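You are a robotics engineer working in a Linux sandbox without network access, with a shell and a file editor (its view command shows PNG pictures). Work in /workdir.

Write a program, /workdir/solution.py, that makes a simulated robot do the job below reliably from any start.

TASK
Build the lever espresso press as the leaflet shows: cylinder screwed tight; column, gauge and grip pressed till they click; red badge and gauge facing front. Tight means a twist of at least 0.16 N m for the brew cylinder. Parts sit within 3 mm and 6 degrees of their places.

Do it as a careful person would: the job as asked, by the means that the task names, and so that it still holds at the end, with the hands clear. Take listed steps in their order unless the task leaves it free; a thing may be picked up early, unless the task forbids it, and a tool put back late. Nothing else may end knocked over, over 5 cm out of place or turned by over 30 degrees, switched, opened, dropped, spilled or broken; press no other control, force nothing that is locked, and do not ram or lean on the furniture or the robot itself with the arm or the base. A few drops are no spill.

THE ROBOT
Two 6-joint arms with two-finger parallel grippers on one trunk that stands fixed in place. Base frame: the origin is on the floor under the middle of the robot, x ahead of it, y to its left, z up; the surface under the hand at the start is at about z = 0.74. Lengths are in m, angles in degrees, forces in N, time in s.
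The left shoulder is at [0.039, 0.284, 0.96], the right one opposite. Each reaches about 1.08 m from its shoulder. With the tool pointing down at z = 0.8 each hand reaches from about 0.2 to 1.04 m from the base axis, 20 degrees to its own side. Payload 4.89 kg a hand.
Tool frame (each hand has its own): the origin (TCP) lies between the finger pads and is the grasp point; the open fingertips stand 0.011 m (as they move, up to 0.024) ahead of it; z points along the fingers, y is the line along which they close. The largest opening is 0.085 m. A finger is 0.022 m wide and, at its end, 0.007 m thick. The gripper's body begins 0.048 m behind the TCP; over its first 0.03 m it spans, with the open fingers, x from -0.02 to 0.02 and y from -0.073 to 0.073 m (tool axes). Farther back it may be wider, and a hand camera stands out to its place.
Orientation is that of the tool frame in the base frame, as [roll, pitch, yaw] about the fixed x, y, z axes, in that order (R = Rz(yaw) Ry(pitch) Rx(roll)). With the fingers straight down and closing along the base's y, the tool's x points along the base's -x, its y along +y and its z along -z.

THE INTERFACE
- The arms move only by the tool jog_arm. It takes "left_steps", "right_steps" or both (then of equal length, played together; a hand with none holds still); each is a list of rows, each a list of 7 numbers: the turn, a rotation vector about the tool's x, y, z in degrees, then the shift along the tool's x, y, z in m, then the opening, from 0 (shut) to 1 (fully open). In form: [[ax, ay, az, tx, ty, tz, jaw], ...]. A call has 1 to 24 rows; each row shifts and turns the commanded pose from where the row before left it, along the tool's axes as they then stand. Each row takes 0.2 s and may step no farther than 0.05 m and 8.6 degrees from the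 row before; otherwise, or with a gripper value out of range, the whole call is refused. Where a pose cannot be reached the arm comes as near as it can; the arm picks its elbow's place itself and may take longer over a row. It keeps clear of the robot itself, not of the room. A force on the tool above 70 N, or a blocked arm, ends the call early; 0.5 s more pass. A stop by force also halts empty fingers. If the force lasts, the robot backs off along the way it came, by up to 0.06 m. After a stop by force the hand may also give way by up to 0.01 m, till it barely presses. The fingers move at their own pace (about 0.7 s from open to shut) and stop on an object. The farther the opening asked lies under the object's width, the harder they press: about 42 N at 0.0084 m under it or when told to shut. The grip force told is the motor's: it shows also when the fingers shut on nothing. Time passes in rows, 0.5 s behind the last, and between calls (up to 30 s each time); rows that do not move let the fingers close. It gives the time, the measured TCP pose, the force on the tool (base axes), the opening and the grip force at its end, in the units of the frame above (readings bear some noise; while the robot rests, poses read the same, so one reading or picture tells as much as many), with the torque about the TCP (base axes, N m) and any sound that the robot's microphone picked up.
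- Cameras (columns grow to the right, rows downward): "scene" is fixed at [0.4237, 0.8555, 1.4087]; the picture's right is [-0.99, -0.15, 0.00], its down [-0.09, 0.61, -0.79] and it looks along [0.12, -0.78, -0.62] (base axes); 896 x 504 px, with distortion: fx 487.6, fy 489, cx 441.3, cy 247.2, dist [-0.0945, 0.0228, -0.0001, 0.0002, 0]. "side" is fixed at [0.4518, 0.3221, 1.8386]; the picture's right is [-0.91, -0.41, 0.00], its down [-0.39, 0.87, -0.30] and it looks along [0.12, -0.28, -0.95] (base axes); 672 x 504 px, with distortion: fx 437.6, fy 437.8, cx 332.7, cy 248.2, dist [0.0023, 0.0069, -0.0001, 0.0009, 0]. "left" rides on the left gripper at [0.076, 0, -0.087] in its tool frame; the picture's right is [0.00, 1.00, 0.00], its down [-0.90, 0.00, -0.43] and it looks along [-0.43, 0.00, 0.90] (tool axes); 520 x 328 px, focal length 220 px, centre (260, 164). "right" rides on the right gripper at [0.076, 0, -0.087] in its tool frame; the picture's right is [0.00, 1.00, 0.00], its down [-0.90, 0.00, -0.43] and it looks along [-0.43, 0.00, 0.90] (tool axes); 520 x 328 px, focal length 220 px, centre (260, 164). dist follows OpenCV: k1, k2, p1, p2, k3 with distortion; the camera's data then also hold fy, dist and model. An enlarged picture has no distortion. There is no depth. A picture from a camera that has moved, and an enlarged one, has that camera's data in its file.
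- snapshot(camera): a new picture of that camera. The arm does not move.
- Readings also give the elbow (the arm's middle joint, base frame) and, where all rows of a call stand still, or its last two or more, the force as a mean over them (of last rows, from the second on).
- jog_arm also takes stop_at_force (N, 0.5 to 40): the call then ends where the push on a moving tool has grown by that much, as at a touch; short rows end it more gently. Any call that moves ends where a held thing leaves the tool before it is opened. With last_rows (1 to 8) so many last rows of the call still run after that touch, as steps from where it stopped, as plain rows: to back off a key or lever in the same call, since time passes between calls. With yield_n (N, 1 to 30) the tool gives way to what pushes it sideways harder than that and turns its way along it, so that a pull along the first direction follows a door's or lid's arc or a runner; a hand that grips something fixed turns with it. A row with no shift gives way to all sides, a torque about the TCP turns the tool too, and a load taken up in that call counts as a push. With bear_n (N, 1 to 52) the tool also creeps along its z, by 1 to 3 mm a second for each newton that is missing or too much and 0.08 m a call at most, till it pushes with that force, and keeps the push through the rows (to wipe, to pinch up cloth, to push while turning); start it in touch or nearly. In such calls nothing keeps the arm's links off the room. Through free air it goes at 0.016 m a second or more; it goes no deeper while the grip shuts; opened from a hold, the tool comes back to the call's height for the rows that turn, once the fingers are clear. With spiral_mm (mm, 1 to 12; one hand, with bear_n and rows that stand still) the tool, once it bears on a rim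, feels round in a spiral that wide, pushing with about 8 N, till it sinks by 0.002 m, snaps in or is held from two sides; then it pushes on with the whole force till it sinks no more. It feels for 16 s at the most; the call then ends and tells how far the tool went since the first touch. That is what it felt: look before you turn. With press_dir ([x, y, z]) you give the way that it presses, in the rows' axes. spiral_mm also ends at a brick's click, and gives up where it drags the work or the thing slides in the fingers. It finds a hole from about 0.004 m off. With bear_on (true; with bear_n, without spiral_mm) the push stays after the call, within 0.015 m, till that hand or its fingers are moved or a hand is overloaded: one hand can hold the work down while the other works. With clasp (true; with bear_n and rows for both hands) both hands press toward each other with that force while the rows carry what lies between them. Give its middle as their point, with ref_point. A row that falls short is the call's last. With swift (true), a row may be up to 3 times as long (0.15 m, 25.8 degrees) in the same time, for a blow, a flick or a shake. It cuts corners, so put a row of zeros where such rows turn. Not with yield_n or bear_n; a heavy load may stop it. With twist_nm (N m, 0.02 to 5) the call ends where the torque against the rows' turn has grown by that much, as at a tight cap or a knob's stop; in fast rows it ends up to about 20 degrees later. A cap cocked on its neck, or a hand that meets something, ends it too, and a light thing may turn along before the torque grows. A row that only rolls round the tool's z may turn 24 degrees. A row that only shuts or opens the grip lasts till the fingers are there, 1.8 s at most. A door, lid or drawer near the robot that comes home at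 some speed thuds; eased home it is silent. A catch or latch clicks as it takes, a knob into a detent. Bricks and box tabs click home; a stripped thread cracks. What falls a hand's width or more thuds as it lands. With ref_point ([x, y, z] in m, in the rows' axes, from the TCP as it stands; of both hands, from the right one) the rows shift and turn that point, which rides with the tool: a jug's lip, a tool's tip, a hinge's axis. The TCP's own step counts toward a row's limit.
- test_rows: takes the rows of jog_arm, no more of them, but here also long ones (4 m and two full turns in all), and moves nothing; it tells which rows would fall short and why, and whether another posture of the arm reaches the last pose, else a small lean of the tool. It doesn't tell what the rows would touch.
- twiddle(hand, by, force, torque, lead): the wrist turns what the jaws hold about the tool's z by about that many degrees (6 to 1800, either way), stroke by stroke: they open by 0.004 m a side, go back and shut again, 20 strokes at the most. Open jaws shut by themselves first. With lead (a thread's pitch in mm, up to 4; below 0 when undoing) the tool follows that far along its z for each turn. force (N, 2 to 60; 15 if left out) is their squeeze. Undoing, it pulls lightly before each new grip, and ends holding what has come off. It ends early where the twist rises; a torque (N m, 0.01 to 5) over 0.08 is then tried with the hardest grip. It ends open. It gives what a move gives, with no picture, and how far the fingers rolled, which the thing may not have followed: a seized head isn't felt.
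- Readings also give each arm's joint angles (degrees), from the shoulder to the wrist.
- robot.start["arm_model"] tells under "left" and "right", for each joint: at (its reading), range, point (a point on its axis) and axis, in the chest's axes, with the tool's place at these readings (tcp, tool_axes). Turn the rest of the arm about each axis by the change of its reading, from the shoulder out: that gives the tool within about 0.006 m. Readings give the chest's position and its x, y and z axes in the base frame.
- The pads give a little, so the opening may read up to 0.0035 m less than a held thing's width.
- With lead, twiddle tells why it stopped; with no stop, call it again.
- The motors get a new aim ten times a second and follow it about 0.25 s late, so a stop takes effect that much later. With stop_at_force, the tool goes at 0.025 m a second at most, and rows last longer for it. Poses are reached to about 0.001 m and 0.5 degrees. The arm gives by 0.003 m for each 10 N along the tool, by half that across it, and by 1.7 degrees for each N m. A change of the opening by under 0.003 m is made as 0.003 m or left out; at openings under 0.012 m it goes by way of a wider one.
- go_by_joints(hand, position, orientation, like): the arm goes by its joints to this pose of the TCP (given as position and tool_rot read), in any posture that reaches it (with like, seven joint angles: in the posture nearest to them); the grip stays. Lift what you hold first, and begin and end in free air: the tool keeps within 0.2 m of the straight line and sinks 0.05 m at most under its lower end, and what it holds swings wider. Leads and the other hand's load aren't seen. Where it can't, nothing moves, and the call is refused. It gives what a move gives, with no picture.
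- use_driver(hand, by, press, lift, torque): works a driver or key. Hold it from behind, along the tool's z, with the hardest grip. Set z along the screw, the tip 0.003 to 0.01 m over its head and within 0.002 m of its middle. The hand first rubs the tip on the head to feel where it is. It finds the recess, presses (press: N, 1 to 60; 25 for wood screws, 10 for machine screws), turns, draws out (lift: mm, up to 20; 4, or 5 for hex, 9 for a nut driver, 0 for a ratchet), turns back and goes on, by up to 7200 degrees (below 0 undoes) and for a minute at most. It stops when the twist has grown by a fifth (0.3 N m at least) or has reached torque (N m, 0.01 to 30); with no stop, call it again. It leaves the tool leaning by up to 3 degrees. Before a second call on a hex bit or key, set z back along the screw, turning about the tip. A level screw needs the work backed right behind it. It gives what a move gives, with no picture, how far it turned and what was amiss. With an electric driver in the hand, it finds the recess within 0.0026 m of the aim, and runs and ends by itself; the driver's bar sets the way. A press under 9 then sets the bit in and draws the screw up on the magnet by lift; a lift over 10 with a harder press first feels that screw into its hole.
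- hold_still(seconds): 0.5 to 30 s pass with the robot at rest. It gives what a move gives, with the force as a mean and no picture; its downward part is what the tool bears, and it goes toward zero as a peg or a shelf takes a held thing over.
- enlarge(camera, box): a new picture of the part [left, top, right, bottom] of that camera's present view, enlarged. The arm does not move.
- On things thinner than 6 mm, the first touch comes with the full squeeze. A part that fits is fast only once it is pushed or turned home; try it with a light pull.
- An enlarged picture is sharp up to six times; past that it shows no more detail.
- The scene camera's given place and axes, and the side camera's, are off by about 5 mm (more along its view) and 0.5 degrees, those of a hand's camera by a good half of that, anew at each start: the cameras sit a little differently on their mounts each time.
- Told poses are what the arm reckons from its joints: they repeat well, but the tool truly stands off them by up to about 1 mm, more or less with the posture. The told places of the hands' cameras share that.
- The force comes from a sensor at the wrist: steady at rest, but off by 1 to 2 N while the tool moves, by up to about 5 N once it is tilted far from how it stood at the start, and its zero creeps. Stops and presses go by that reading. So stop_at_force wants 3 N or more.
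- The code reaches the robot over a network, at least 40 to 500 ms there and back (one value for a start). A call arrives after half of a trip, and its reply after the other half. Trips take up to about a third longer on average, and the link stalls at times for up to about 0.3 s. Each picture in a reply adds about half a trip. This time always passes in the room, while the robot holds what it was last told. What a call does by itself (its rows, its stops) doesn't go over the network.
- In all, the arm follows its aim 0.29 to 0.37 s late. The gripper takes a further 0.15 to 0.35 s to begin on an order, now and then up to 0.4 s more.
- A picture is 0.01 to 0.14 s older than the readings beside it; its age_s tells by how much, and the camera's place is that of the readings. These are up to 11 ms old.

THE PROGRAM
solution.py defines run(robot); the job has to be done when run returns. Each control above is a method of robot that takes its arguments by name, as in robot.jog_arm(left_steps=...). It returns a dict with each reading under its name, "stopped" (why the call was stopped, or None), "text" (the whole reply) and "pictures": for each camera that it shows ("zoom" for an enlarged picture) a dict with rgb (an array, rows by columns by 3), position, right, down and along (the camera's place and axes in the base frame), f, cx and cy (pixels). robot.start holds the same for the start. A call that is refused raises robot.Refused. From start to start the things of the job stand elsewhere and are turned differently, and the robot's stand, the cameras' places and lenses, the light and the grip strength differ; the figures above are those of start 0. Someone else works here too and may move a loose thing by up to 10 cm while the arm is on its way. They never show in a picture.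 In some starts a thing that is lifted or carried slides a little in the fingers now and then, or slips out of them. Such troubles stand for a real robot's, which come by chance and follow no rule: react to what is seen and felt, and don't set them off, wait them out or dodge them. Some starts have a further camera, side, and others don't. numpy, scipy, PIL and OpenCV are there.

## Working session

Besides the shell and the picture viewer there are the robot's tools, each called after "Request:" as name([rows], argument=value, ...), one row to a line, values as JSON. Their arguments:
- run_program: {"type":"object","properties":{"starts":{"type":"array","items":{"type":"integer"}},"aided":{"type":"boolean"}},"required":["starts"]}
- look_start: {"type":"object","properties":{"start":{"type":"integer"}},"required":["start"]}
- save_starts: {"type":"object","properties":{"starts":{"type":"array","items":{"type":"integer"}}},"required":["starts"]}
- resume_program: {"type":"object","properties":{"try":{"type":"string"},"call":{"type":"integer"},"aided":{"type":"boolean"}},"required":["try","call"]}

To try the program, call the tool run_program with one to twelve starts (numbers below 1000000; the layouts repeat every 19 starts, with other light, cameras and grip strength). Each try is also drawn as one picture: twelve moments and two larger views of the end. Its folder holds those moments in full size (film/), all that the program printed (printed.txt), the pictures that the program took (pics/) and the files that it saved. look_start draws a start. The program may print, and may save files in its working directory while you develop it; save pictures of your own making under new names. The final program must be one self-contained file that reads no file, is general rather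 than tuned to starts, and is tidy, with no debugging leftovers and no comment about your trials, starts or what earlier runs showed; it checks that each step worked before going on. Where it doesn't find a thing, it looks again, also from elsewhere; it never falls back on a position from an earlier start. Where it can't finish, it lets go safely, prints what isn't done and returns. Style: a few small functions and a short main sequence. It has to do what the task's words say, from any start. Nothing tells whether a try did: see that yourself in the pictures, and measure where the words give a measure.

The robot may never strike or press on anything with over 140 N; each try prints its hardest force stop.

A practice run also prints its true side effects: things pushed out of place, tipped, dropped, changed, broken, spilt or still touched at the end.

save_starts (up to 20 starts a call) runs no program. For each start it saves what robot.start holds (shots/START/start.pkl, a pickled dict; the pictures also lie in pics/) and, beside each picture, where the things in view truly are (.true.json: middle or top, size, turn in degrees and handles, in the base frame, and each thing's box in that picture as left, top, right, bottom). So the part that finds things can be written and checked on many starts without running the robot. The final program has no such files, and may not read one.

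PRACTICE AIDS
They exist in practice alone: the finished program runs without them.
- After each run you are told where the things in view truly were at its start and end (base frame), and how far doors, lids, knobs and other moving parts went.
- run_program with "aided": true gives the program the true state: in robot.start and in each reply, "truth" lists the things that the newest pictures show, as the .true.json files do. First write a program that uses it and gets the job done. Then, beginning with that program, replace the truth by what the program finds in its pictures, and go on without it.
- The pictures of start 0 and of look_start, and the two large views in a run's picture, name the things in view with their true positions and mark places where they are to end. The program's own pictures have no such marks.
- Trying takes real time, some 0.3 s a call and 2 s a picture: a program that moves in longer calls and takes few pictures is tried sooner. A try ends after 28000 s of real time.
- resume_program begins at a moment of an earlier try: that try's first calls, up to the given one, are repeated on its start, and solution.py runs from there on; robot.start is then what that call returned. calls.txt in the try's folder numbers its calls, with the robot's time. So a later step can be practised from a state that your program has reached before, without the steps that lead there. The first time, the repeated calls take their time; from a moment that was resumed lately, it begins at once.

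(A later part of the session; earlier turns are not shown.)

```bash
cd /workdir && cat src/e_search.py
```

```text
# ---------------------------------------------------------------- searching the table

def likeness(tints, colour):
    """From 0 to 1: how well these tints suit a colour, and how much better than the background."""
    def near(name):
        mean, spread = np.split(np.float32(COLOURS[name]), 2)
        return np.exp(-0.5 * (((tints - mean) / spread) ** 2).sum(-1))
    return near(colour) / (near(colour) + 0.03 + 0.5 * sum(map(near, {'wood', 'board', 'floor'} - {colour})))


def gradient_products(image):
    dx, dy = np.gradient(image, axis=(0, 1))
    return (dx * dx).sum(2), (dy * dy).sum(2), (dx * dy).sum(2)


class Layers:
    """Views laid over each other in level planes: an edge or colour stays sharp at its true height.

    Many views show a thing as from above. A single one is a close view, and shows it as from its own place.
    """

    def __init__(self, views, low=(0.15, -0.76), high=(1.15, 0.66), cell=3 * MM):
        self.low, self.cell, self.size = np.array(low), cell, np.rint(np.subtract(high, low) / cell).astype(int)
        self.levels, self.tints, self.edges, self.maps = TABLE + np.arange(0, 0.081, 2.6 * cell), [], [], {}
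        self.open, self.close, where = np.ones(self.size, bool), len(views) == 1, views[0].hand.where
        tall = {name: T for name, T in where.items() if name in ('leaflet', *where.built[1:])}
        images = [cv2.GaussianBlur(np.dstack([view.image, view.tints]), (0, 0), view.f * cell) for view in views]
        masks = [view.unblocked(tall) for view in views]
        for z in self.levels:
            total = sum(self.lay(*picture, z) for picture in zip(views, images, masks))
            mean = (total[..., :5] / np.maximum(total[..., 5:], 1)).astype(np.float32)
            self.tints.append(mean[..., :3])
            self.edges.append(cv2.GaussianBlur(mean[..., 3:], (0, 0), 0.7))
            self.open &= total[..., 5] + (z > TABLE) > 0
        self.eye, self.floors = pose(Z * (TABLE + 0.5)) @ DOWN, [BOARD - 0.003]
        if self.close:
            self.eye, self.floors = inv(views[0].camera) @ pose((*np.add(low, high) / 2, 0)), [TABLE, BOARD]
        if where.built and 'foot' in where and self.outline(apply(where['foot'], SHAPES['foot'].hull)).any():
            self.floors.append(TABLE + 0.018)

    def lay(self, view, image, mask, z):
        """Per cell: tint, edge direction (as a doubled angle) and 1, all where the view covers it."""
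        cells = np.dstack([*(np.indices(self.size) * self.cell + self.low[:, None, None]), np.full(self.size, z)])
        uv = view.pixels(apply(inv(view.camera), cells)).astype(np.float32)
        flat = np.dstack([cv2.remap(part.copy(), uv, None, cv2.INTER_LINEAR) for part in np.split(image, 2, 2)])
        shading = cv2.GaussianBlur(flat[..., :3], (0, 0), 1.5) if self.close else 0
        xx, yy, xy = gradient_products(flat[..., :3] - shading)
        scale = xx + yy + 0.45 ** 2
        values = np.dstack([flat[..., 3:], (yy - xx) / scale, -2 * xy / scale, np.ones_like(xx)])
        return values * cv2.remap(mask, uv, None, cv2.INTER_NEAREST)[..., None]

    def map(self, level, kind):
        """How well each cell of a level suits a colour, or an edge in one of twelve directions."""
        if (level, kind) not in self.maps:
            if kind in COLOURS:
                values = likeness(self.tints[level], kind)
            else:
                values = self.edges[level] @ np.float32([np.cos(kind * np.pi / 6), np.sin(kind * np.pi / 6)])
            self.maps[level, kind] = values * self.open
        return self.maps[level, kind]

    def scores(self, points, kinds, weights):
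        """For each cell: how well these samples suit when they are shifted there."""
        total, (n, m) = np.zeros(self.size, np.float32), self.size
        levels = np.abs(points[:, 2:] - self.levels).argmin(1)
        for (i, j), level, kind, weight in zip(np.rint(points[:, :2] / self.cell).astype(int), levels, kinds, weights):
            if abs(i) < n and abs(j) < m:
                part = total[max(-i, 0):n - max(i, 0), max(-j, 0):m - max(j, 0)]
                cv2.scaleAdd(self.map(level, kind)[max(i, 0):n + min(i, 0), max(j, 0):m + min(j, 0)], weight, part, part)
        return total

    def suit(self, name, T):
        """For each cell: how well the edges and colours of a thing at T suit when it is shifted there."""
        shape, local = SHAPES[name], self.eye @ T
        tris, ray = apply(local, shape.tris), unit(inv(self.eye)[:3, 3] - Z * TABLE)
        edges = spread_out(shape.edges(local, tris), 56 + int(150 * shape.radius), shape.weights)
        skin = np.flatnonzero(shape.normals[:150] @ (ray @ T[:3, :3]) > 0.3)
        skin = skin[in_sight(apply(local, shape.skin[skin]), tris)][:20] if len(skin) else skin
        along = shape.tangents[edges] @ T[:3, :3].T
        return self.scores(apply(T, np.vstack([shape.points[edges], shape.skin[skin]])),
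                           [*edge_kinds(along - along[:, 2:] * ray / ray[2]), *shape.colours[skin]],
                           [1 / len(edges)] * len(edges) + [0.5 / max(len(skin), 1)] * len(skin))

    def peak(self, scores):
        return np.append(self.low + np.array(np.unravel_index(scores.argmax(), scores.shape)) * self.cell, 0)

    def outline(self, points):
        """The cells that these points span, and those next to them."""
        cells = ((points[:, :2] - self.low) / self.cell)[:, ::-1].astype(np.int32)
        mask = cv2.fillConvexPoly(np.zeros(self.size, np.uint8), cv2.convexHull(cells), 1)
        return cv2.dilate(mask, np.ones((3, 3))) > 0

    def restrict(self, cells):
        self.open, self.maps = self.open & cells, {}

    def erase(self, name, T):
        """Takes a known thing out of the search, or for the table all that lies beyond it."""
        if name == 'table':
            self.restrict(self.outline(apply(T, np.array([*product((-0.6, 0.6), (-0.42, 0.4), [0])]))))
        elif name not in ('foot', *BOARDS):
            self.restrict(~self.outline(apply(T, (SHAPES | BULK)[name].hull)))


def edge_kinds(along):
    """The nearest of twelve directions."""
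    return np.rint(np.arctan2(along[..., 1], along[..., 0]) * 12 / np.pi).astype(int) % 12


def spread_out(indices, count, weights):
    total = np.cumsum(weights[indices])
    return indices[np.searchsorted(total, (np.arange(count) + 0.5) / count * total[-1])]


def resting(name, up, height=TABLE):
    """The pose of a thing that has its middle over the origin and this axis up, and touches that height."""
    T = inv(frame((0, 0, 0), X + Y if abs(up[2]) > 0.5 else Z, up)) @ pose(-SHAPES[name].middle)
    return pose(Z * (height - apply(T, SHAPES[name].points)[:, 2].min())) @ T


def guesses(stack, name, T, yaws):
    """The score and the best place, by these layers together, of a thing that rests like T, for each of these turns."""
    for P in (turn(Z, yaw) @ T for yaw in yaws):
        scores = sum(layers.suit(name, P) for layers in stack)
        yield scores.max(), pose(stack[0].peak(scores)) @ P


def distinct(name, found, count, kept=()):
    """Adds the poses of the best guesses to those kept, no two alike."""
    kept, wanted = list(kept), len(kept) + count
    for _, T in sorted(found, key=lambda guess: -guess[0]):
        if len(kept) < wanted and all(max(np.divide(offset(name, T, P), (0.005, 18))) > 1 for P in kept):
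            kept.append(T)
    return kept


def yaws_of(name, up):
    """The turns about the vertical that tell the poses of a part with this axis up apart."""
    upright = not up[:2].any()
    span = 180 if name in TWOFOLD and upright else 360
    return [0] if name in ROUND and upright else np.arange(0, span, min(12, 0.3 / SHAPES[name].radius))


def candidates(stack, name):
    """A few likely poses of a loose part for each way that it may rest."""
    kept = []
    for up in RESTS[name]:
        found = [guess for height in ([TABLE] if name == 'foot' else stack[0].floors)
                 for guess in guesses(stack, name, resting(name, up, height), yaws_of(name, up))]
        for lean in (0.25, 0.5) if name in ROUND and not up[:2].any() else ():
            found += guesses(stack, name, resting(name, up + lean * X), range(0, 360, 45))
        kept = distinct(name, found, 2 if kept else 4, kept)
    return kept


def odd_candidates(stack, name):
    """Likely poses of a part that leans on something or lies on top of it, any way up."""
    sweep = 1 if name in ROUND else 180 if name in TWOFOLD else 360
    ups = [(turn(Z, a) @ turn(Y, b))[:3, 2] for b in range(0, 181, 20)
           for a in np.arange(0, sweep, 22.5 / max(np.sin(np.radians(b)), 0.01))]
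    return distinct(name, [guess for up, height in product(ups, (BOARD - 0.003, BOARD + 0.012, BOARD + 0.027))
                           for guess in guesses(stack, name, resting(name, up, height), yaws_of(name, up))], 16)


def look_alikes(name, T):
    """The poses in which a part has nearly the same outline."""
    point, axis, step = {'gauge': (Z * 38 * MM, Y, 20), 'column': (0 * Z, Z, 90),
                         'grate': (Z * 7 * MM, X, 180)}.get(name, (SHAPES[name].middle, X, 180))
    return [T @ shift(y=y) @ twist(np.r_[np.radians(a) * axis, 0, 0, 0], point)
            for a in range(0, 360, step) for y in ((0, -9.4, 9.4) if name == 'grate' else (0,))]


def symmetries(name, count=24):
    n = count if name in ROUND else 2 if name in TWOFOLD else 1
    return [turn(Z, 360 * k / n) for k in range(n)]


def offset(name, A, B):
    """Distance and angle between two poses of a part, not counting turns that leave it the same."""
    distance = norm(apply(A, SHAPES[name].middle) - apply(B, SHAPES[name].middle))
    return distance, angle(A[:3, 2], B[:3, 2]) if name in ROUND else min(gap(A @ S, B)[1] for S in symmetries(name))


def colour_match(views, where, name):
    """How well the colours of a thing show in the views; each colour counts alike."""
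    shape, scores = SHAPES[name], {}
    for view in views:
        points = apply(inv(view.camera) @ where[name], shape.skin)
        uv = view.pixels(points)
        seen = view.inside(uv) & in_sight(points, view.triangles(where))
        for colour in set(shape.colours[seen]):
            u, v = np.rint(uv[seen & (shape.colours == colour)]).astype(int).T
            scores.setdefault(colour, []).extend(likeness(view.tints[v, u], colour))
    return np.mean([np.mean(s) for s in scores.values() if len(s) > 5] or [0])


def back_to_front(views, where, name):
    """Whether the dial's fine marks, or the badge's red, show on the part's back or are missing from its front."""
    votes = 0
    for view, side in product(views, (1, -1) if name in FACES else ()):
        T = inv(view.camera) @ where[name]
        points = apply(T, FACES[name] * (1, side, 1) * MM)
        uv, scale = view.pixels(points), view.f * MM / norm(points[0])
        u, v = np.rint(uv[view.inside(uv) & in_sight(points, view.triangles(where))]).astype(int).T
        u, v = np.array([u, v])[:, view.unblocked({})[v, u] > 0]
        if len(u) > 300 and side * T[:3, 1] @ unit(points[0]) > 0.3 and scale > {'gauge': 2.2, 'column': 1}[name]:
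            grey = view.image.mean(2)
            marks = cv2.morphologyEx(grey, cv2.MORPH_BLACKHAT, np.ones((int(2.5 * scale) | 1,) * 2)) / grey
            shown = (marks[v, u] > 0.04).mean() > 0.045 if name == 'gauge' else np.median(view.tints[v, u, 0]) > 0.55
            votes += side if shown else -side
    return votes < 0


def sunk(where, name):
    """How deep (m) a part would reach into the table or a board."""
    frames, sizes = blocks_of({other: where[other] for other in ('table', *BOARDS) if other in where})
    floors = sizes[:, :2].min(1) > 0.12
    return -distances(apply(where[name], SHAPES[name].hull), frames[floors], sizes[floors]).min()


def best_fit(views, where, name, starts, reaches=(10, 5, 2.5, 1.2)):
    """Fits a thing from each of these poses and keeps the best. Returns how well its edges and colours suit."""
    results = []
    for T in starts:
        if name == 'foot':
            T = frame((*T[:2, 3], TABLE), T[:3, 1], Z)
        middle = apply(T, SHAPES[name].middle)
        showing = [view for view in views if view.inside(view.pixels(apply(inv(view.camera), middle)), 15)]
        showing = sorted(showing, key=lambda view: norm(view.camera[:3, 3] - middle) / view.f)[:4]
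        nearby = {other: P for other, P in where.items() if gap(P, T)[0] < 0.25} | {name: T}
        if showing:
            (share,), (amount,) = fit(showing, nearby, [[name]], reaches, FLAT if name == 'foot' else LOOSE)
            colours = colour_match(showing, nearby, name)
            usual = (0.09 if RESTS[name][0][2] else 0.04) * (nearby[name][2, :3] @ RESTS[name][0]) ** 7
            usual -= 80 * np.clip(sunk(where | nearby, name) - 2 * MM, 0, 4 * MM)
            results.append((share + 0.4 * colours + 0.5 * np.log(amount + 1) + usual, nearby[name], share, colours))
    _, where[name], share, colours = max(results, key=lambda result: result[0], default=(0, starts[0], 0, 0))
    global DEBUG; DEBUG = results  #D
    return share, colours


def identify(views, where, name, starts):
    """The best fit from these poses, tried again in the ways that look alike."""
    best_fit(views, where, name, starts)
    return best_fit(views, where, name, look_alikes(name, where[name]))


def polish(views, where, name):
    """Fits a part again from poses close by, which frees a fit that has caught on the wrong edges."""
    if back_to_front(views, where, name):
        where[name] = where[name] @ turn(Z, 180)
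    T, nudges = where[name], np.diag([0.14] * 3 + [2 * MM] * 3)
    starts = [twist(v, middle_of(where, name)) @ T for v in (np.zeros(6), *nudges, *-nudges)]
    return best_fit(views, where, name, starts, (4, 2, 1.2))


def find_outline(layers, corners, wood, yaws):
    """The pose of an outline (mm) on the table's level that has bare wood inside (wood = 1) or outside (-1)."""
    found = []
    for P in (turn(Z, yaw) @ pose(Z * TABLE) for yaw in yaws):
        points, kinds, weights = [], [], []
        ends = apply(P, np.pad(corners, ((0, 0), (0, 1))) * MM)
        for a, b in zip(ends, ends[1:]):
            inward = np.cross(Z, unit(b - a)) * 0.012
            for point in np.linspace(a, b, int(norm(b - a) / 0.015)):
                points += [point, point + inward, point - inward]
                kinds += [edge_kinds(b - a), 'wood', 'wood']
                weights += [1, wood, -wood]
        scores = layers.scores(np.array(points), kinds, weights)
        found.append((scores.max(), pose(layers.peak(scores)) @ P))
    return max(found, key=lambda guess: guess[0])[1]


def find_furniture(views, where):
    """Finds the table, the two boards, the leaflet and the foot."""
    layers, boards = Layers(views), []
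    where['table'] = find_outline(layers, [(-600, 0), (-600, -400), (600, -400), (600, 0)], 1, [-90])
    layers.erase('table', where['table'])
    whole = layers.open.copy()
    for name in BOARDS:
        boards.append(max(guesses([layers], name, pose(Z * TABLE), range(-111, -68, 3)), key=lambda guess: guess[0])[1])
        layers.restrict(~layers.outline(apply(boards[-1], SHAPES[name].hull)))
    where['leaflet'] = find_outline(layers, [(-210, 45), (-210, 0), (210, 0), (210, 45)], -1, range(-126, -53, 3))
    layers.open = whole
    layers.erase('leaflet', where['leaflet'])
    best_fit(views, where, 'foot', candidates([layers], 'foot'))
    where.update(zip(BOARDS, sorted(boards, key=lambda T: -T[1, 3])))


def find_parts(views, where, names):
    """Finds these loose parts, each in the room that the ones before it leave. Returns those that showed poorly."""
    before = {name: [where.pop(name)] for name in names if name in where}
    layers, doubtful = Layers(views), []
    for name in set(where) - set(where.built):
        layers.erase(name, where[name])
    for name in names:
        whole, best = layers.open, before.get(name, [])
        for _ in range(4):
            starts = candidates([layers], name)
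            share, best = identify(views, where, name, best + starts)[0], [where[name]]
            if share > 0.6:
                break
            for T in starts:
                layers.erase(name, T)
        else:
            doubtful.append(name)
        layers.open = whole
        layers.restrict(~layers.outline(apply(where[name], SHAPES[name].hull)) | (share < 0.45))
    return doubtful


def find_near(views, where, name):
    """Finds a part in close views of the place where it is thought to be."""
    middle, reach = middle_of(where, name)[:2], SHAPES[name].radius + 0.035
    stack = [Layers([view], middle - reach, middle + reach, 1.7 * MM) for view in views]
    share, colours = identify(views, where, name, [where[name], *candidates(stack, name)])
    if share < 0.6 and share + colours > 0.6 and name != 'foot':
        identify(views, where, name, [where[name], *odd_candidates(stack, name)])
    return polish(views, where, name)


def strange_edges(view, where, cells):
    """Per cell: the doubled angle of a sharp edge that none of these things accounts for, 1 if there is one, 1 if seen."""
    flat = [name for name in ('foot', *BOARDS) if name in where]
    seen = view.unblocked({name: T for name, T in where.items() if name not in (*flat, 'table')})
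    known = [visible_edges(view, where, flat)[:, :3], apply(where['table'], np.linspace((-0.6, -0.4, 0), (0.6, -0.4, 0), 400))]
    if 'foot' in where:
        known.append(apply(where['foot'], LETTERING))
    plain = seen.copy()
    for point in apply(inv(view.camera), np.vstack(known)):
        if point[2] > 0.1:
            cv2.circle(plain, view.pixels(point).astype(int), int(4 + 3 * MM * view.f / point[2]), 0, -1)
    uv = view.pixels(apply(inv(view.camera), cells)).astype(np.float32)
    xx, yy, xy = gradient_products(cv2.remap(view.image, uv, None, cv2.INTER_LINEAR))
    sharp = (xx + yy > (0.75 * view.grain) ** 2) * cv2.remap(plain, uv, None, cv2.INTER_NEAREST) / (xx + yy + 1e-6)
    return np.dstack([sharp * (xx - yy), sharp * 2 * xy, sharp * (xx + yy), cv2.remap(seen, uv, None, cv2.INTER_NEAREST)])


def strange_spots(views, where, name):
    """The places with edges, in more than one direction, that no other thing accounts for; the likeliest first."""
    cell, radius = 1.7 * MM, SHAPES[name].radius
    cells = apply(where['table'], np.stack(np.mgrid[-0.59:0.59:cell, -0.395:0.25:cell, 0.015:1], -1)[:, :, 0])
    total = sum(strange_edges(view, {other: T for other, T in where.items() if other != name}, cells) for view in views)
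    mean = cv2.GaussianBlur(total[..., :3] / (total[..., 3:] + 0.5), (0, 0), (0.004 + radius / 3) / cell)
    density = mean[..., 2] - 0.85 * norm(mean[..., :2], axis=2)
    least, spots = max(0.35 * density.max(), 0.035), []
    while density.max() > least and len(spots) < 3:
        spot = cells[np.unravel_index(density.argmax(), density.shape)]
        density[norm(cells - spot, axis=2) < radius + 0.02] = 0
        for _ in range(4):
            spot = np.average(cells, (0, 1), mean[..., 2] * (norm(cells - spot, axis=2) < radius + 0.01))
        if all(norm(spot - other) > radius for other in spots):
            spots.append(spot)
    return spots
```

```bash
cd /workdir && cat src/f_plan.py src/g_look.py
```

```text
# ---------------------------------------------------------------- how each part is held and where it goes

# The part that it sits on, its pose there and the way that it goes in (its own axes); then, in mm before its place:
# where it meets the rim, where it counts as slid in and where the fingers let go; how far before the rim it is lined up.
Seat = namedtuple('Seat', 'on pose way depth short drop hover', defaults=(2, 0, 20))
SEATS = {
    'pan': Seat('foot', shift(0, -17.5, 18), -Z, 5),
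    'grate': Seat('pan', shift(0, 0, 11), -Z, 5, 3.2, 2),
    'beaker': Seat('grate', shift(0, 0, 9), -Z, 0, hover=8),
    'column': Seat('foot', shift(0, 57.5, 18), -Z, 32, 5),
    'arm': Seat('column', shift(0, -75, 94), -Z, 116),
    'basket': Seat('arm', shift(0, 0, -8), -Z, 22, 7, 5),
    'plate': Seat('basket', shift(0, 0, 26), -Z, 5, 3.2, 2),
    'cylinder': Seat('arm', shift(0, 0, 14.5), -Z, 12, 6),
    'sleeve': Seat('cylinder', shift(0, 0, 17), -Z, 39),
    'piston': Seat('cylinder', shift(0, 0, 13.3), -Z, 42.5, 4),
    'gauge': Seat('arm', shift(56, 0, 12), -Z, 8, 4),
    'lever': Seat('column', shift(z=197.3) @ turn(X, 91.6) @ shift(z=-9.5), unit(-Y - 0.07 * Z), 22),
    'pin': Seat('column', shift(30.8, 0, 197.1) @ turn(Y, -90), Z, 28),
    'grip': Seat('lever', shift(0, 0, 118.2), -Z, 40, 7),
}
ORDER = ['foot', *SEATS]
# A point between the pads (mm), the closing axis, the width there, how far the fingertips reach past the point,
# the turns of the fingers about the closing axis away from the part's -z (degrees), and a cost.
AROUND, SLIGHT, LEANING, SIDEWAYS = range(-180, 180, 15), (0, -15, 15), range(-30, 31, 15), range(0, 91, 15)
FLATWISE = [side * a for side in (-1, 1) for a in range(60, 121, 15)]
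HOLDS = {
    'foot': [((0, 57.5, 36), Y, 42.4, 13, SLIGHT, 0), ((0, 57.5, 36), X, 46.4, 13, SLIGHT, 0.5)],
    'pan': [((0, y, 11), X, 56, 4, LEANING, abs(y) / 40) for y in (0, -15, 15)] + [((0, 0, 11), Y, 80, 4, LEANING, 2)],
    'grate': [((0, y, 7), X, 56, past, LEANING, abs(y) / 40 + 3.5 - past) for y in (0, -19, 19, -28, 28) for past in (3.5, 2)]
             + [((x, 0, 7), Y, 79.7, 3, SLIGHT, 2) for x in (0, -15, 15)],
    'beaker': [((0, 0, 37), X, 51.5, 11, SIDEWAYS, 0)],
    'column': [((0, 0, 115), axis, width, 10, AROUND, 0) for axis, width in ((X, 30), (Y, 26))]
              + [((0, 0, z), X, 30, 10, range(-120, 121, 15), abs(z - 100) / 100) for z in (60, 140, 172)]
              + [((0, 0, 172), Y, 26, 10, range(-45, 46, 15), 0.7)],
    'arm': [((0, 75 + 8 * s, 26), X, 42.3, 7, (-30 * s, -45 * s, -60 * s), 0) for s in (-1, 1)]
           + [((0, 75, 26), X, 42.3, 7, SLIGHT, 1)]
           + [((0, 0, 12), np.array([0.755, s * 0.656, 0]), 65, 9, SLIGHT, 8) for s in (-1, 1)],
    'basket': [((0, 0, 27), X, 49.4, 3.5, (0, 15), 0), ((0, 0, 25), X, 49.4, 6, SIDEWAYS[2:], 0)],
    'plate': [((0, 0, 7), X, 47.2, past, (0, 15, 30), 3.5 - past) for past in (3.5, 2)],
    'cylinder': [((0, 0, 42), X, 51.2, 12, SIDEWAYS, 0)],
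    'sleeve': [((0, 0, 18), X, 59, 10, SIDEWAYS, 0)],
    'piston': [((0, 0, 54), X, 14.8, 9, SIDEWAYS, 0), ((0, 0, 30), X, 14.8, 7, range(60, 121, 15), 0)],
    'gauge': [((0, 0, 38), turn(Y, a)[:3, 0], 40.2, past, FLATWISE, abs(a) / 60 + (6 - past) / 8)
              for a in (0, -20, 20, -40, 40) for past in (6, -2)] + [((0, 0, 40), Y, 18, 10, range(-30, 31, 15), 0)],
    'lever': [((0, 0, z), X, 11.6, 5, (-90, -105, -75), abs(z - 58) / 100) for z in (58, 108)],
    'pin': [((0, 0, 3.5), X, 17.7, past, (90,), 3.5 - past) for past in (3.5, 2)],
    'grip': [((0, 0, 40), X, 25.8, 7, (90, 75, 105), 0)],
}
# Holds for a part that has come to lie wrong side up or hard by something; mostly the other hand then takes over.
ANYWAY, OVERHEAD = range(0, 181, 15), range(120, 241, 15)
SPARE_HOLDS = {
    'pan': [((0, y, z), X, 56, 2, range(-180, 180, 30), 0) for y in (0, -28, 28) for z in (5, 11)]
           + [((x, 0, z), Y, 80, 2, range(-180, 180, 30), 1) for x in (-15, 15) for z in (5, 11)],
    'grate': [((0, y, 1), X, 48.2, past, OVERHEAD, 2.5 - past) for y in (0, -24, 24) for past in (2.5, 0)]
             + [((0, y, 7), X, 56, 1, OVERHEAD, 1) for y in (-28, 28)] + [((0, 0, 1), Y, 71, 2.5, (180,), 1)]
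             + [((x, 0, 7), Y, 79.7, 1, OVERHEAD, 2) for x in (-15, 15)],
    'beaker': [((0, 0, 26), X, 52, 6, ANYWAY, 0), ((12, 0, 25), Z, 50.3, 4, (0,), 1)],
    'column': [((0, 0, z), axis, width, past, AROUND, 0) for z, past in ((25, 8), (165, 8), (115, 2))
               for axis, width in ((X, 30), (Y, 26))],
    'arm': [((0, 75, 10), X, 42.3, 7, OVERHEAD, 0), ((0, 75, 25), Y, 38.4, 7, AROUND, 0),
            ((0, 75, 17), Z, 34, 7, AROUND, 1)],
    'basket': [((0, 0, 10), X, 41.2, 6, ANYWAY, 0), ((12, 0, 15.5), Z, 31, 4, (0,), 1)],
    'plate': [((0, 0, 1), X, 33.4, past, OVERHEAD[:5], 2.5 - past) for past in (2.5, 0)],
    'cylinder': [((0, 0, 9), X, 57.4, 6, ANYWAY, 0), ((16, 0, 28), Z, 56, 4, (0,), 1)],
    'sleeve': [((0, 0, 15), X, 59, 4, ANYWAY, 0), ((20, 0, 15), Z, 30, 4, (0,), 1)],
    'piston': [((0, 0, 6.5), X, 38.2, 4, ANYWAY, 0), ((0, 0, 54), X, 14.8, 2, ANYWAY, 0),
               ((0, 0, 32.5), Z, 65, 3, (0,), 1)],
    'gauge': [((0, 0, 38), turn(Y, a)[:3, 0], 40.2, 0, range(-135, 136, 45), 0) for a in (0, -30, 30, -55, 55)]
             + [((0, 0, 38), Y, 18, 4, AROUND, 0)],
    'lever': [((0, 0, z), axis, width, 2, range(45, 136, 15), 0) for z in (15, 58, 105)
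              for axis, width in ((X, 11.6), (Y, 19.2))],
    'pin': [((0, 0, 8), X, 17.7, 3, ANYWAY, 0), ((0, 0, 33), X, 6, 3, ANYWAY[:9], 0), ((0, 0, 21.7), Z, 43.4, 3, (0,), 1)],
    'grip': [((0, 0, z), X, 25.8, 4, ANYWAY, 0) for z in (14, 62)] + [((0, 0, 39.7), Z, 79.4, 5, (0,), 1)],
}
SPREAD = 10  # mm by which the fingers open wider than a part


class Hold:
    """The tool's pose in a part's frame, and the opening (mm)."""

    def __init__(self, T, width, cost=0):
        self.pose, self.width, self.cost = T, width, cost


@lru_cache(None)
def holds(name):
    """The holds at which only the pads touch a part."""
    found = []
    for table, extra in ((HOLDS, 0), (SPARE_HOLDS, 8)):
        for point, closing, width, past, turns, cost in table.get(name, ()):
            hand, straight = gripper(round(width + 4)), -X if closing is Z else unit(closing * closing[2] - Z)
            for degrees, sign in product(turns, (1, -1)):
                z = apply(turn(closing, degrees), straight)
                G = frame((point + z * (past - fingertip(width))) * MM, sign * closing, z)
                if distances(apply(inv(G), SHAPES[name].hull), hand.frames, hand.sizes).min() > 1.2 * MM:
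                    found.append(Hold(G, width, cost + extra))
    return found


def seat_of(where, name):
    return where[SEATS[name].on] @ SEATS[name].pose


def short_of(seat, name, distance):
    """A part's pose this far (mm) before its seat."""
    return seat @ shift(*-SEATS[name].way * distance)


def hovering(seat, name):
    return short_of(seat, name, SEATS[name].depth + SEATS[name].hover)


def middle_of(where, name):
    return apply(where[name], SHAPES[name].middle)


def loose_parts(where, but=None):
    return [name for name in ORDER if name not in (*where.built, but)]


def nearest_seat(where, name):
    """The seat of a part, turned about its own axis as the part is, as far as that makes no difference."""
    seat, T = seat_of(where, name), where[name]
    if name in ROUND:
        return frame(seat[:3, 3], T[:3, 1], seat[:3, 2])
    return min((seat @ S for S in symmetries(name)), key=lambda P: gap(P, T)[1])


def left_to_go(where, name):
    """How far (mm) a part still is from its seat, along the way that it goes in."""
    return apply(inv(where[name]), nearest_seat(where, name)[:3, 3]) @ SEATS[name].way / MM


def in_place(where, name, short=0, slack=1):
    """Whether a part sits in its place, or at most this far (mm) before it."""
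    if name == 'foot':
        distance, degrees = gap(where[name], foot_place(where))
        return distance < 0.02 and degrees < 5
    seat = short_of(seat_of(where, name), name, np.clip(left_to_go(where, name), 0, short))
    distance, degrees = offset(name, where[name], seat)
    return distance < 2.5 * MM * slack and degrees < 4.5 * slack


def mouth(where, name):
    """The point where a part meets its seat."""
    lead = {'arm': (0, 60, 0), 'lever': (0, -9, 25), 'pin': (0, 0, 44)}.get(name, (0, 0, 0))
    return apply(short_of(seat_of(where, name), name, SEATS[name].depth), np.array(lead) * MM)


def landing(where, name):
    """Where a part is likely to be once it has fallen."""
    if name in SEATS and norm((where[name] - seat_of(where, name))[:2, 3]) < 0.01:
        return nearest_seat(where, name)
    return pose(Z * (BOARD - apply(where[name], SHAPES[name].hull)[:, 2].min())) @ where[name]


def strain(side, tool):
    """The cost of a posture: upright, near, on the arm's own side and with the wrist unwound is best."""
    wrist, corners, ok = solve_arm(side, tool)
    lean, stretch, across = angle(tool[:3, 2], -Z), norm(corners[-1] - corners[0]), -side * corners[-1, 1]
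    if not ok or lean > 95:
        return np.inf
    return (lean / 50) ** 2 + (wrist[3] / 5) ** 2 + 5 * max(stretch - 0.7, 0) + 40 * max(across - 0.15, 0)


class Site:
    """A place where one hand takes a part from or puts it into; tells the best way for each hold."""

    def __init__(self, hand, name, T, seated=False):
        self.side, self.name, self.T, self.seated = hand.side, name, T, seated
        self.least = -1.5 if seated and hand.held else 0.3  # mm of room; a measured grasp gets the benefit of the doubt
        things = {other: P for other, P in hand.where.items() if other != name}
        self.blocks = blocks_of(things)
        floors = self.blocks[1][:, :2].min(1) > 0.12
        self.loose = (self.blocks[0] - floors[:, None, None] * (shift(z=4) - np.eye(4)), self.blocks[1])
        self.ways, self.best = lru_cache(None)(self.ways), lru_cache(None)(self.best)

    def ways(self, hold):
        """The tool's poses that have the part here in this hold, with their costs, the cheapest first."""
        tools = [self.T @ S @ hold.pose for S in symmetries(self.name)]
        return sorted(((strain(self.side, T) + hold.cost / 2, T) for T in tools), key=lambda way: way[0])

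    def crowding(self, tool, width):
        stations = [(tool @ shift(z=-back), min(width + SPREAD, 85)) for back in (0, 15, 40)]
        if self.seated:
            stations.append((hovering(self.T, self.name) @ inv(self.T) @ tool, width))
        if clearance(self.side, tool, width, self.blocks) < self.least * MM:
            return np.inf
        room = min(clearance(self.side, T, jaw, self.loose) for T, jaw in stations) / MM
        return max(6 - room, 0) ** 2 * (0.02 if self.seated else 0.08) if room > self.least else np.inf

    def best(self, hold):
        """The cost and the tool's pose of the best way that is free."""
        return cheapest(self.ways(hold), lambda tool: self.crowding(tool, hold.width))


def meeting(giver, name, a, b):
    """The cost, and the tools' poses, of passing a part from hold a of this hand to hold b of the other."""
    own = gripper(round(a.width + SPREAD))
    blocks, hull = (a.pose @ own.frames, own.sizes), gripper(round(b.width + SPREAD)).hull
    room, grasp = max(((least_distance(apply(S @ b.pose, hull), blocks), S @ b.pose) for S in symmetries(name, 4)),
                      key=lambda option: option[0])
    if room < 2.5 * MM:
        return np.inf, None
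    wrists = [apply(G, -0.24 * Z) for G in (a.pose, grasp)]
    across, middle = unit(wrists[0] - wrists[1]) * giver.side, (a.pose + grasp)[:3, 3] / 2
    up = sum(wrists) / 2 - middle + a.pose[:3, 0] * MM
    pair, front = inv(frame(middle, across, up - across * (up @ across))), giver.where['table'][0, 3] - 0.4
    options = []
    for x, y, z, yaw, pitch in product((0, 0.1), (0.2, 0.05, -0.1), (0.85, 0.93, 1.03), (0, -30, 30), (0, -30)):
        T = pose((max(front + 0.1, 0.45) + x, y, z)) @ turn(Z, yaw) @ turn(Y, pitch) @ pair
        options.append((strain(giver.side, T @ a.pose) + strain(-giver.side, T @ grasp) + 3 * (z - 0.85), T))
    things = blocks_of({other: P for other, P in giver.where.items() if other != name})
    load = [apply(inv(a.pose), SHAPES[name].hull)]

    def hindrance(T):
        free = (clearance(giver.side, T @ a.pose, a.width, things, load) > 0.03
                and clearance(-giver.side, T @ grasp, b.width, things) > 0.03
                and all(clearance(-giver.side, T @ grasp @ shift(z=-back), b.width,
                                  arm_blocks(giver.side, T @ a.pose, a.width)) > 2 * MM for back in (0, 45)))
        return 0 if free else np.inf
    cost, T = cheapest(options, hindrance)
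    return cost / 4 + 0.02 * max(10 - room / MM, 0) ** 2, None if T is None else (T @ a.pose, T @ grasp)


# One hand's share in moving a part: its hold, and the tool's poses where it takes the part and where it leaves it.
Leg = namedtuple('Leg', 'hand hold start end')


def plan(hands, name, goal, seated, start=None):
    """The legs of the easiest way to move a part: by one hand, else passed from hand to hand. None if there is none.

    Without a start, the part is taken as it lies or is held now.
    """
    target, passes = {hand: Site(hand, name, goal, seated) for hand in hands}, {}
    source = {hand: Site(hand, name, hand.where[name] if start is None else start) for hand in hands}
    held = [(hand, Hold(inv(hand.grasp), hand.width)) for hand in hands if hand.held and start is None]
    options = []
    for giver, a in held or product(hands, holds(name)):
        for taker, b in [(giver, a), *product([giver.other], holds(name))]:
            least = (0 if held else source[giver].ways(a)[0][0]) + target[taker].ways(b)[0][0]
            options.append((least + 4 * (taker is not giver), (giver, a, taker, b)))

    def surcharge(option):
        giver, a, taker, b = option
        cost = 0 if held else source[giver].best(a)[0] - source[giver].ways(a)[0][0]
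        if cost < np.inf:
            cost += target[taker].best(b)[0] - target[taker].ways(b)[0][0]
        if cost < np.inf and giver is not taker:
            extra, passes[option] = meeting(giver, name, a, b) if len(passes) < 400 else (np.inf, None)
            cost += extra
        return cost
    option = cheapest(options, surcharge)[1]
    if not option:
        return None
    giver, a, taker, b = option
    first, last = giver.tool if held else source[giver].best(a)[1], target[taker].best(b)[1]
    if giver is taker:
        return [Leg(giver, a, first, last)]
    return [Leg(giver, a, first, passes[option][0]), Leg(taker, b, passes[option][1], last)]


def drop_off(where, name):
    """Where the fingers are to let go of a part."""
    return short_of(seat_of(where, name), name, SEATS[name].drop) if name in SEATS else foot_place(where)


def foot_place(where):
    """A free place between the boards where the foot's front faces the robot."""
    front, y = where['table'][0, 3] - 0.4, np.mean([where[board][1, 3] for board in BOARDS])
    x = np.clip(0.55, front + 0.12, front + 0.25)
    blocks = blocks_of({name: T for name, T in where.items() if name not in ('foot', 'table')})
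    options = [(np.hypot(dx, 2 * dy), pose((x + dx, y + dy, TABLE)) @ turn(Z, -90))
               for dx, dy in product(np.arange(front + 0.11 - x, 0.3, 0.015), np.arange(-0.06, 0.061, 0.015))]

    def crowding(T):
        room = least_distance(apply(T, SHAPES['foot'].hull), blocks)
        return 5 * max(0.04 - room, 0) if room > 5 * MM else 10 - room
    return cheapest(options, crowding)[1]


def free_places(where, name):
    """Poses in which a part would lie flat on the table or a board, with room round it; the handiest first."""
    shape, middle = SHAPES[name], middle_of(where, name)
    edges = np.vstack([apply(T, SHAPES[other].points) for other, T in where.items() if other in SHAPES and other != name])
    spots = apply(where['table'], np.mgrid[-0.45:0.45:0.02, -0.4 + shape.radius + 0.04:0.1:0.02, :1].reshape(3, -1).T)
    room = KDTree(edges[:, :2]).query(spots[:, :2])[0] - shape.radius
    costs = (norm(spots - middle, axis=1) + np.abs(spots[:, 0] - 0.55) + 2 * np.maximum(np.abs(spots[:, 1]) - 0.25, 0)
             + 10 * np.maximum(0.05 - room, 0) + 99 * (room < 0.008) + 99 * (np.abs(spots[:, 1] - where['foot'][1, 3]) < 0.11))
    now = max(RESTS[name], key=lambda axis: where[name][2, :3] @ unit(axis))
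    for _ in range(3):
        spot = spots[costs.argmin()]
        costs += 99 * (norm(spots - spot, axis=1) < 0.12)
        on_board = any((np.abs(apply(inv(where[board]), spot)[:2]) < (0.13, 0.14)).all() for board in BOARDS)
        for up in RESTS[name][:1] + [now] * (now is not RESTS[name][0]):
            for yaw in [0] if name in ROUND and not up[:2].any() else range(0, 360, 45):
                yield pose(spot * (1, 1, 0)) @ turn(Z, yaw) @ resting(name, up, BOARD if on_board else TABLE)


def room_between(where, points, name):
    return distances(points, where[name] @ SHAPES[name].frames, SHAPES[name].sizes).min()


def in_the_way(where, name):
    """The loose parts that would be lifted along with this one, or that lie where it is to go."""
    poses = [shift(z=h) @ where[name] for h in (8, 16, 24)] + [drop_off(where, name)]
    points = np.vstack([apply(T, SHAPES[name].hull) for T in poses])
    return [other for other in loose_parts(where, name) if room_between(where, points, other) < -3 * MM]


# ---------------------------------------------------------------- looking round

def survey(hands):
    """Pictures of the whole table from above."""
    views = []
    for hand in hands[::-1]:
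        hand.park()
    for hand in (hand for hand in hands if not hand.held):
        lanes = (0.42, 0.15) if hand.side > 0 else (-0.35, -0.1)
        hand.jaw = 85
        stops = [(x, y, ahead) for y, order in zip(lanes, (1, -1))
                 for x, ahead in ((0.3, 0.1), (0.5, 0.1), (0.7, 0.1), (0.7, 0.3))[::order]]
        for x, y, ahead in stops:
            eye = np.array([x, y, 1.18])
            hand.slide(aim(eye, eye + (ahead, 0, -0.44)), still=2)
            views.append(View(hand.robot.enlarge(camera=hand.name, box=[87, 20, 433, 238])['pictures']['zoom'], hand))
        hand.park()
        pixels = np.vstack([view.rgb.reshape(-1, 3)[::50] for view in views if view.hand is hand])
        hand.table_colour = np.median(np.log(pixels + 4.0), 0)
    return views


def calibrate(hands, views):
    """Learns how the cameras truly sit on the hands, by looking at the foot with the wrists turned in three ways."""
    where, close = hands[0].where, []
    for hand in hands:
        for up, distance, count in ((Y, 0.22, 1), (X, 0.36, 2), (-Y, 0.22, 1)):
            close += look(hand, middle_of(where, 'foot'), 0.11, count, distance, ups=(up,))
        hand.park()
    fit(views + close, where, [[name] for name in ('foot', *BOARDS)], (16, 10, 6, 3, 2, 1), FLAT, (0.6, 4), True)


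def explore(hands):
    """Finds everything on the table, with a closer look at what did not show well."""
    where, views = hands[0].where, survey(hands)
    find_furniture(views, where)
    calibrate(hands, views)
    doubtful = find_parts(views, where, list(RESTS)[1:])
    LOG(f'doubtful {doubtful}')  #D
    for name in doubtful:
        locate(hands, name)


def views_of(hands, centre, radius, count, distance, slants=(25, 38, 12), name=None):
    """Views of a place by the nearer of the empty hands, and by the other where that one does not get there."""
    views = []
    for hand in sorted(hands, key=lambda hand: abs(centre[1] - 0.3 * hand.side)):
        if len(views) < count and not hand.held:
            if not hand.other.held:
                hand.other.park()
            views += look(hand, centre, radius, count - len(views), distance, slants, name=name)
    return views


def inspect(hands, name):
    """Looks for a part close to where it is thought to be, till two looks agree. Tells whether it showed."""
    where = hands[0].where
    first, count = where[name], 3 if name in ('pin', 'grip') else 2
    for _ in range(3):
        before = where[name]
        views = views_of(hands, middle_of(where, name), SHAPES[name].radius + 0.015, count, 0.3, (25, 38, 12, 55), name)
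        share, colours = find_near(views, where, name) if views else (0, 0)
        LOG(f'inspect {share:.2f} {colours:.2f}', views, [name], before)  #D
        if share < 0.5 or colours < 0.15:
            break
        if max(np.divide(offset(name, before, where[name]), (0.012, 25))) < 1:
            return True
    where[name] = first
    return False


def locate(hands, name):
    """Finds a part where it was seen last, else round there, else anywhere on the table."""
    where = hands[0].where
    last, centre = where[name], middle_of(where, name) * (1, 1, 0) + Z * BOARD
    if inspect(hands, name):
        return
    for radius in (0.2, None, 0.28, None):
        views = views_of(hands, centre, radius, 3, 0.38) if radius else survey(hands)
        LOG('wide', views, [name])  #D
        for spot in strange_spots(views, where, name) if views else ():
            LOG(f'spot {spot}')  #D
            where[name] = pose(spot * (1, 1, 0)) @ resting(name, RESTS[name][0], TABLE)
            if inspect(hands, name):
                return
        if views and not radius:
            unheld = set(loose_parts(where)) - {hand.held for hand in hands}
            find_parts(views, where, [other for other in RESTS if other in unheld | {name}])
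            if inspect(hands, name):
                return
    where[name] = last
    raise NotFound(f'the {name} was not found')


def locate_press(hands):
    """Finds the foot anew; what has been built on it has moved with it."""
    where = hands[0].where
    before = where['foot']
    locate(hands, 'foot')
    where.update({name: where['foot'] @ inv(before) @ where[name] for name in where.built[1:]})


def regard(hand):
    """Measures anew how the held part sits in the fingers."""
    where, name = hand.where, hand.held
    before, centre, radius = where[name], middle_of(where, name), SHAPES[name].radius + 0.02
    views = look(hand.other, centre, radius, 2, 0.3, (70, 58, 45), name=name) + [shoot(hand, centre, radius)]
    starts = [hand.tool @ shift(z=z) @ turn(Y, a) @ hand.grasp for z in (0, 10) for a in range(-45, 46, 15)]
    best_fit(views, where, name, starts)
    share = polish(views, where, name)[0]
    LOG(f'regard {share:.2f}', views, [name], before)  #D
    if share < 0.45:
        where[name] = before
    hand.grasp = inv(hand.tool) @ where[name]


def fit_both(views, where, name, reaches):
    """Fits a part and the press, which can only slide on the table. Tells whether both showed as they should."""
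    before, press = dict(where), [other for other in where.built if other != name]
    groups, doubts = [[name], press], [(3, 3, 3, 3, 3, 3), (0.01, 0.01, 0.3, 0.5, 0.5, 0.02)]
    if name == 'grip':  # the lever has play in its fork
        groups, doubts = [*groups, [press.pop(press.index('lever'))]], [*doubts, (0.1, 0.5, 1.5, 0.5, 1, 0.5)]
    shares = fit(views, where, groups, reaches, doubts, (0.15, 0.5))[0]
    LOG(f'{"check" if reaches[0] == 5 else "line up"} {shares}', views, [name, *where.built], before[name])  #D
    if min(shares[:2]) < 0.4 or back_to_front(views, where, name):
        where.update(before)
        return False
    return True
```

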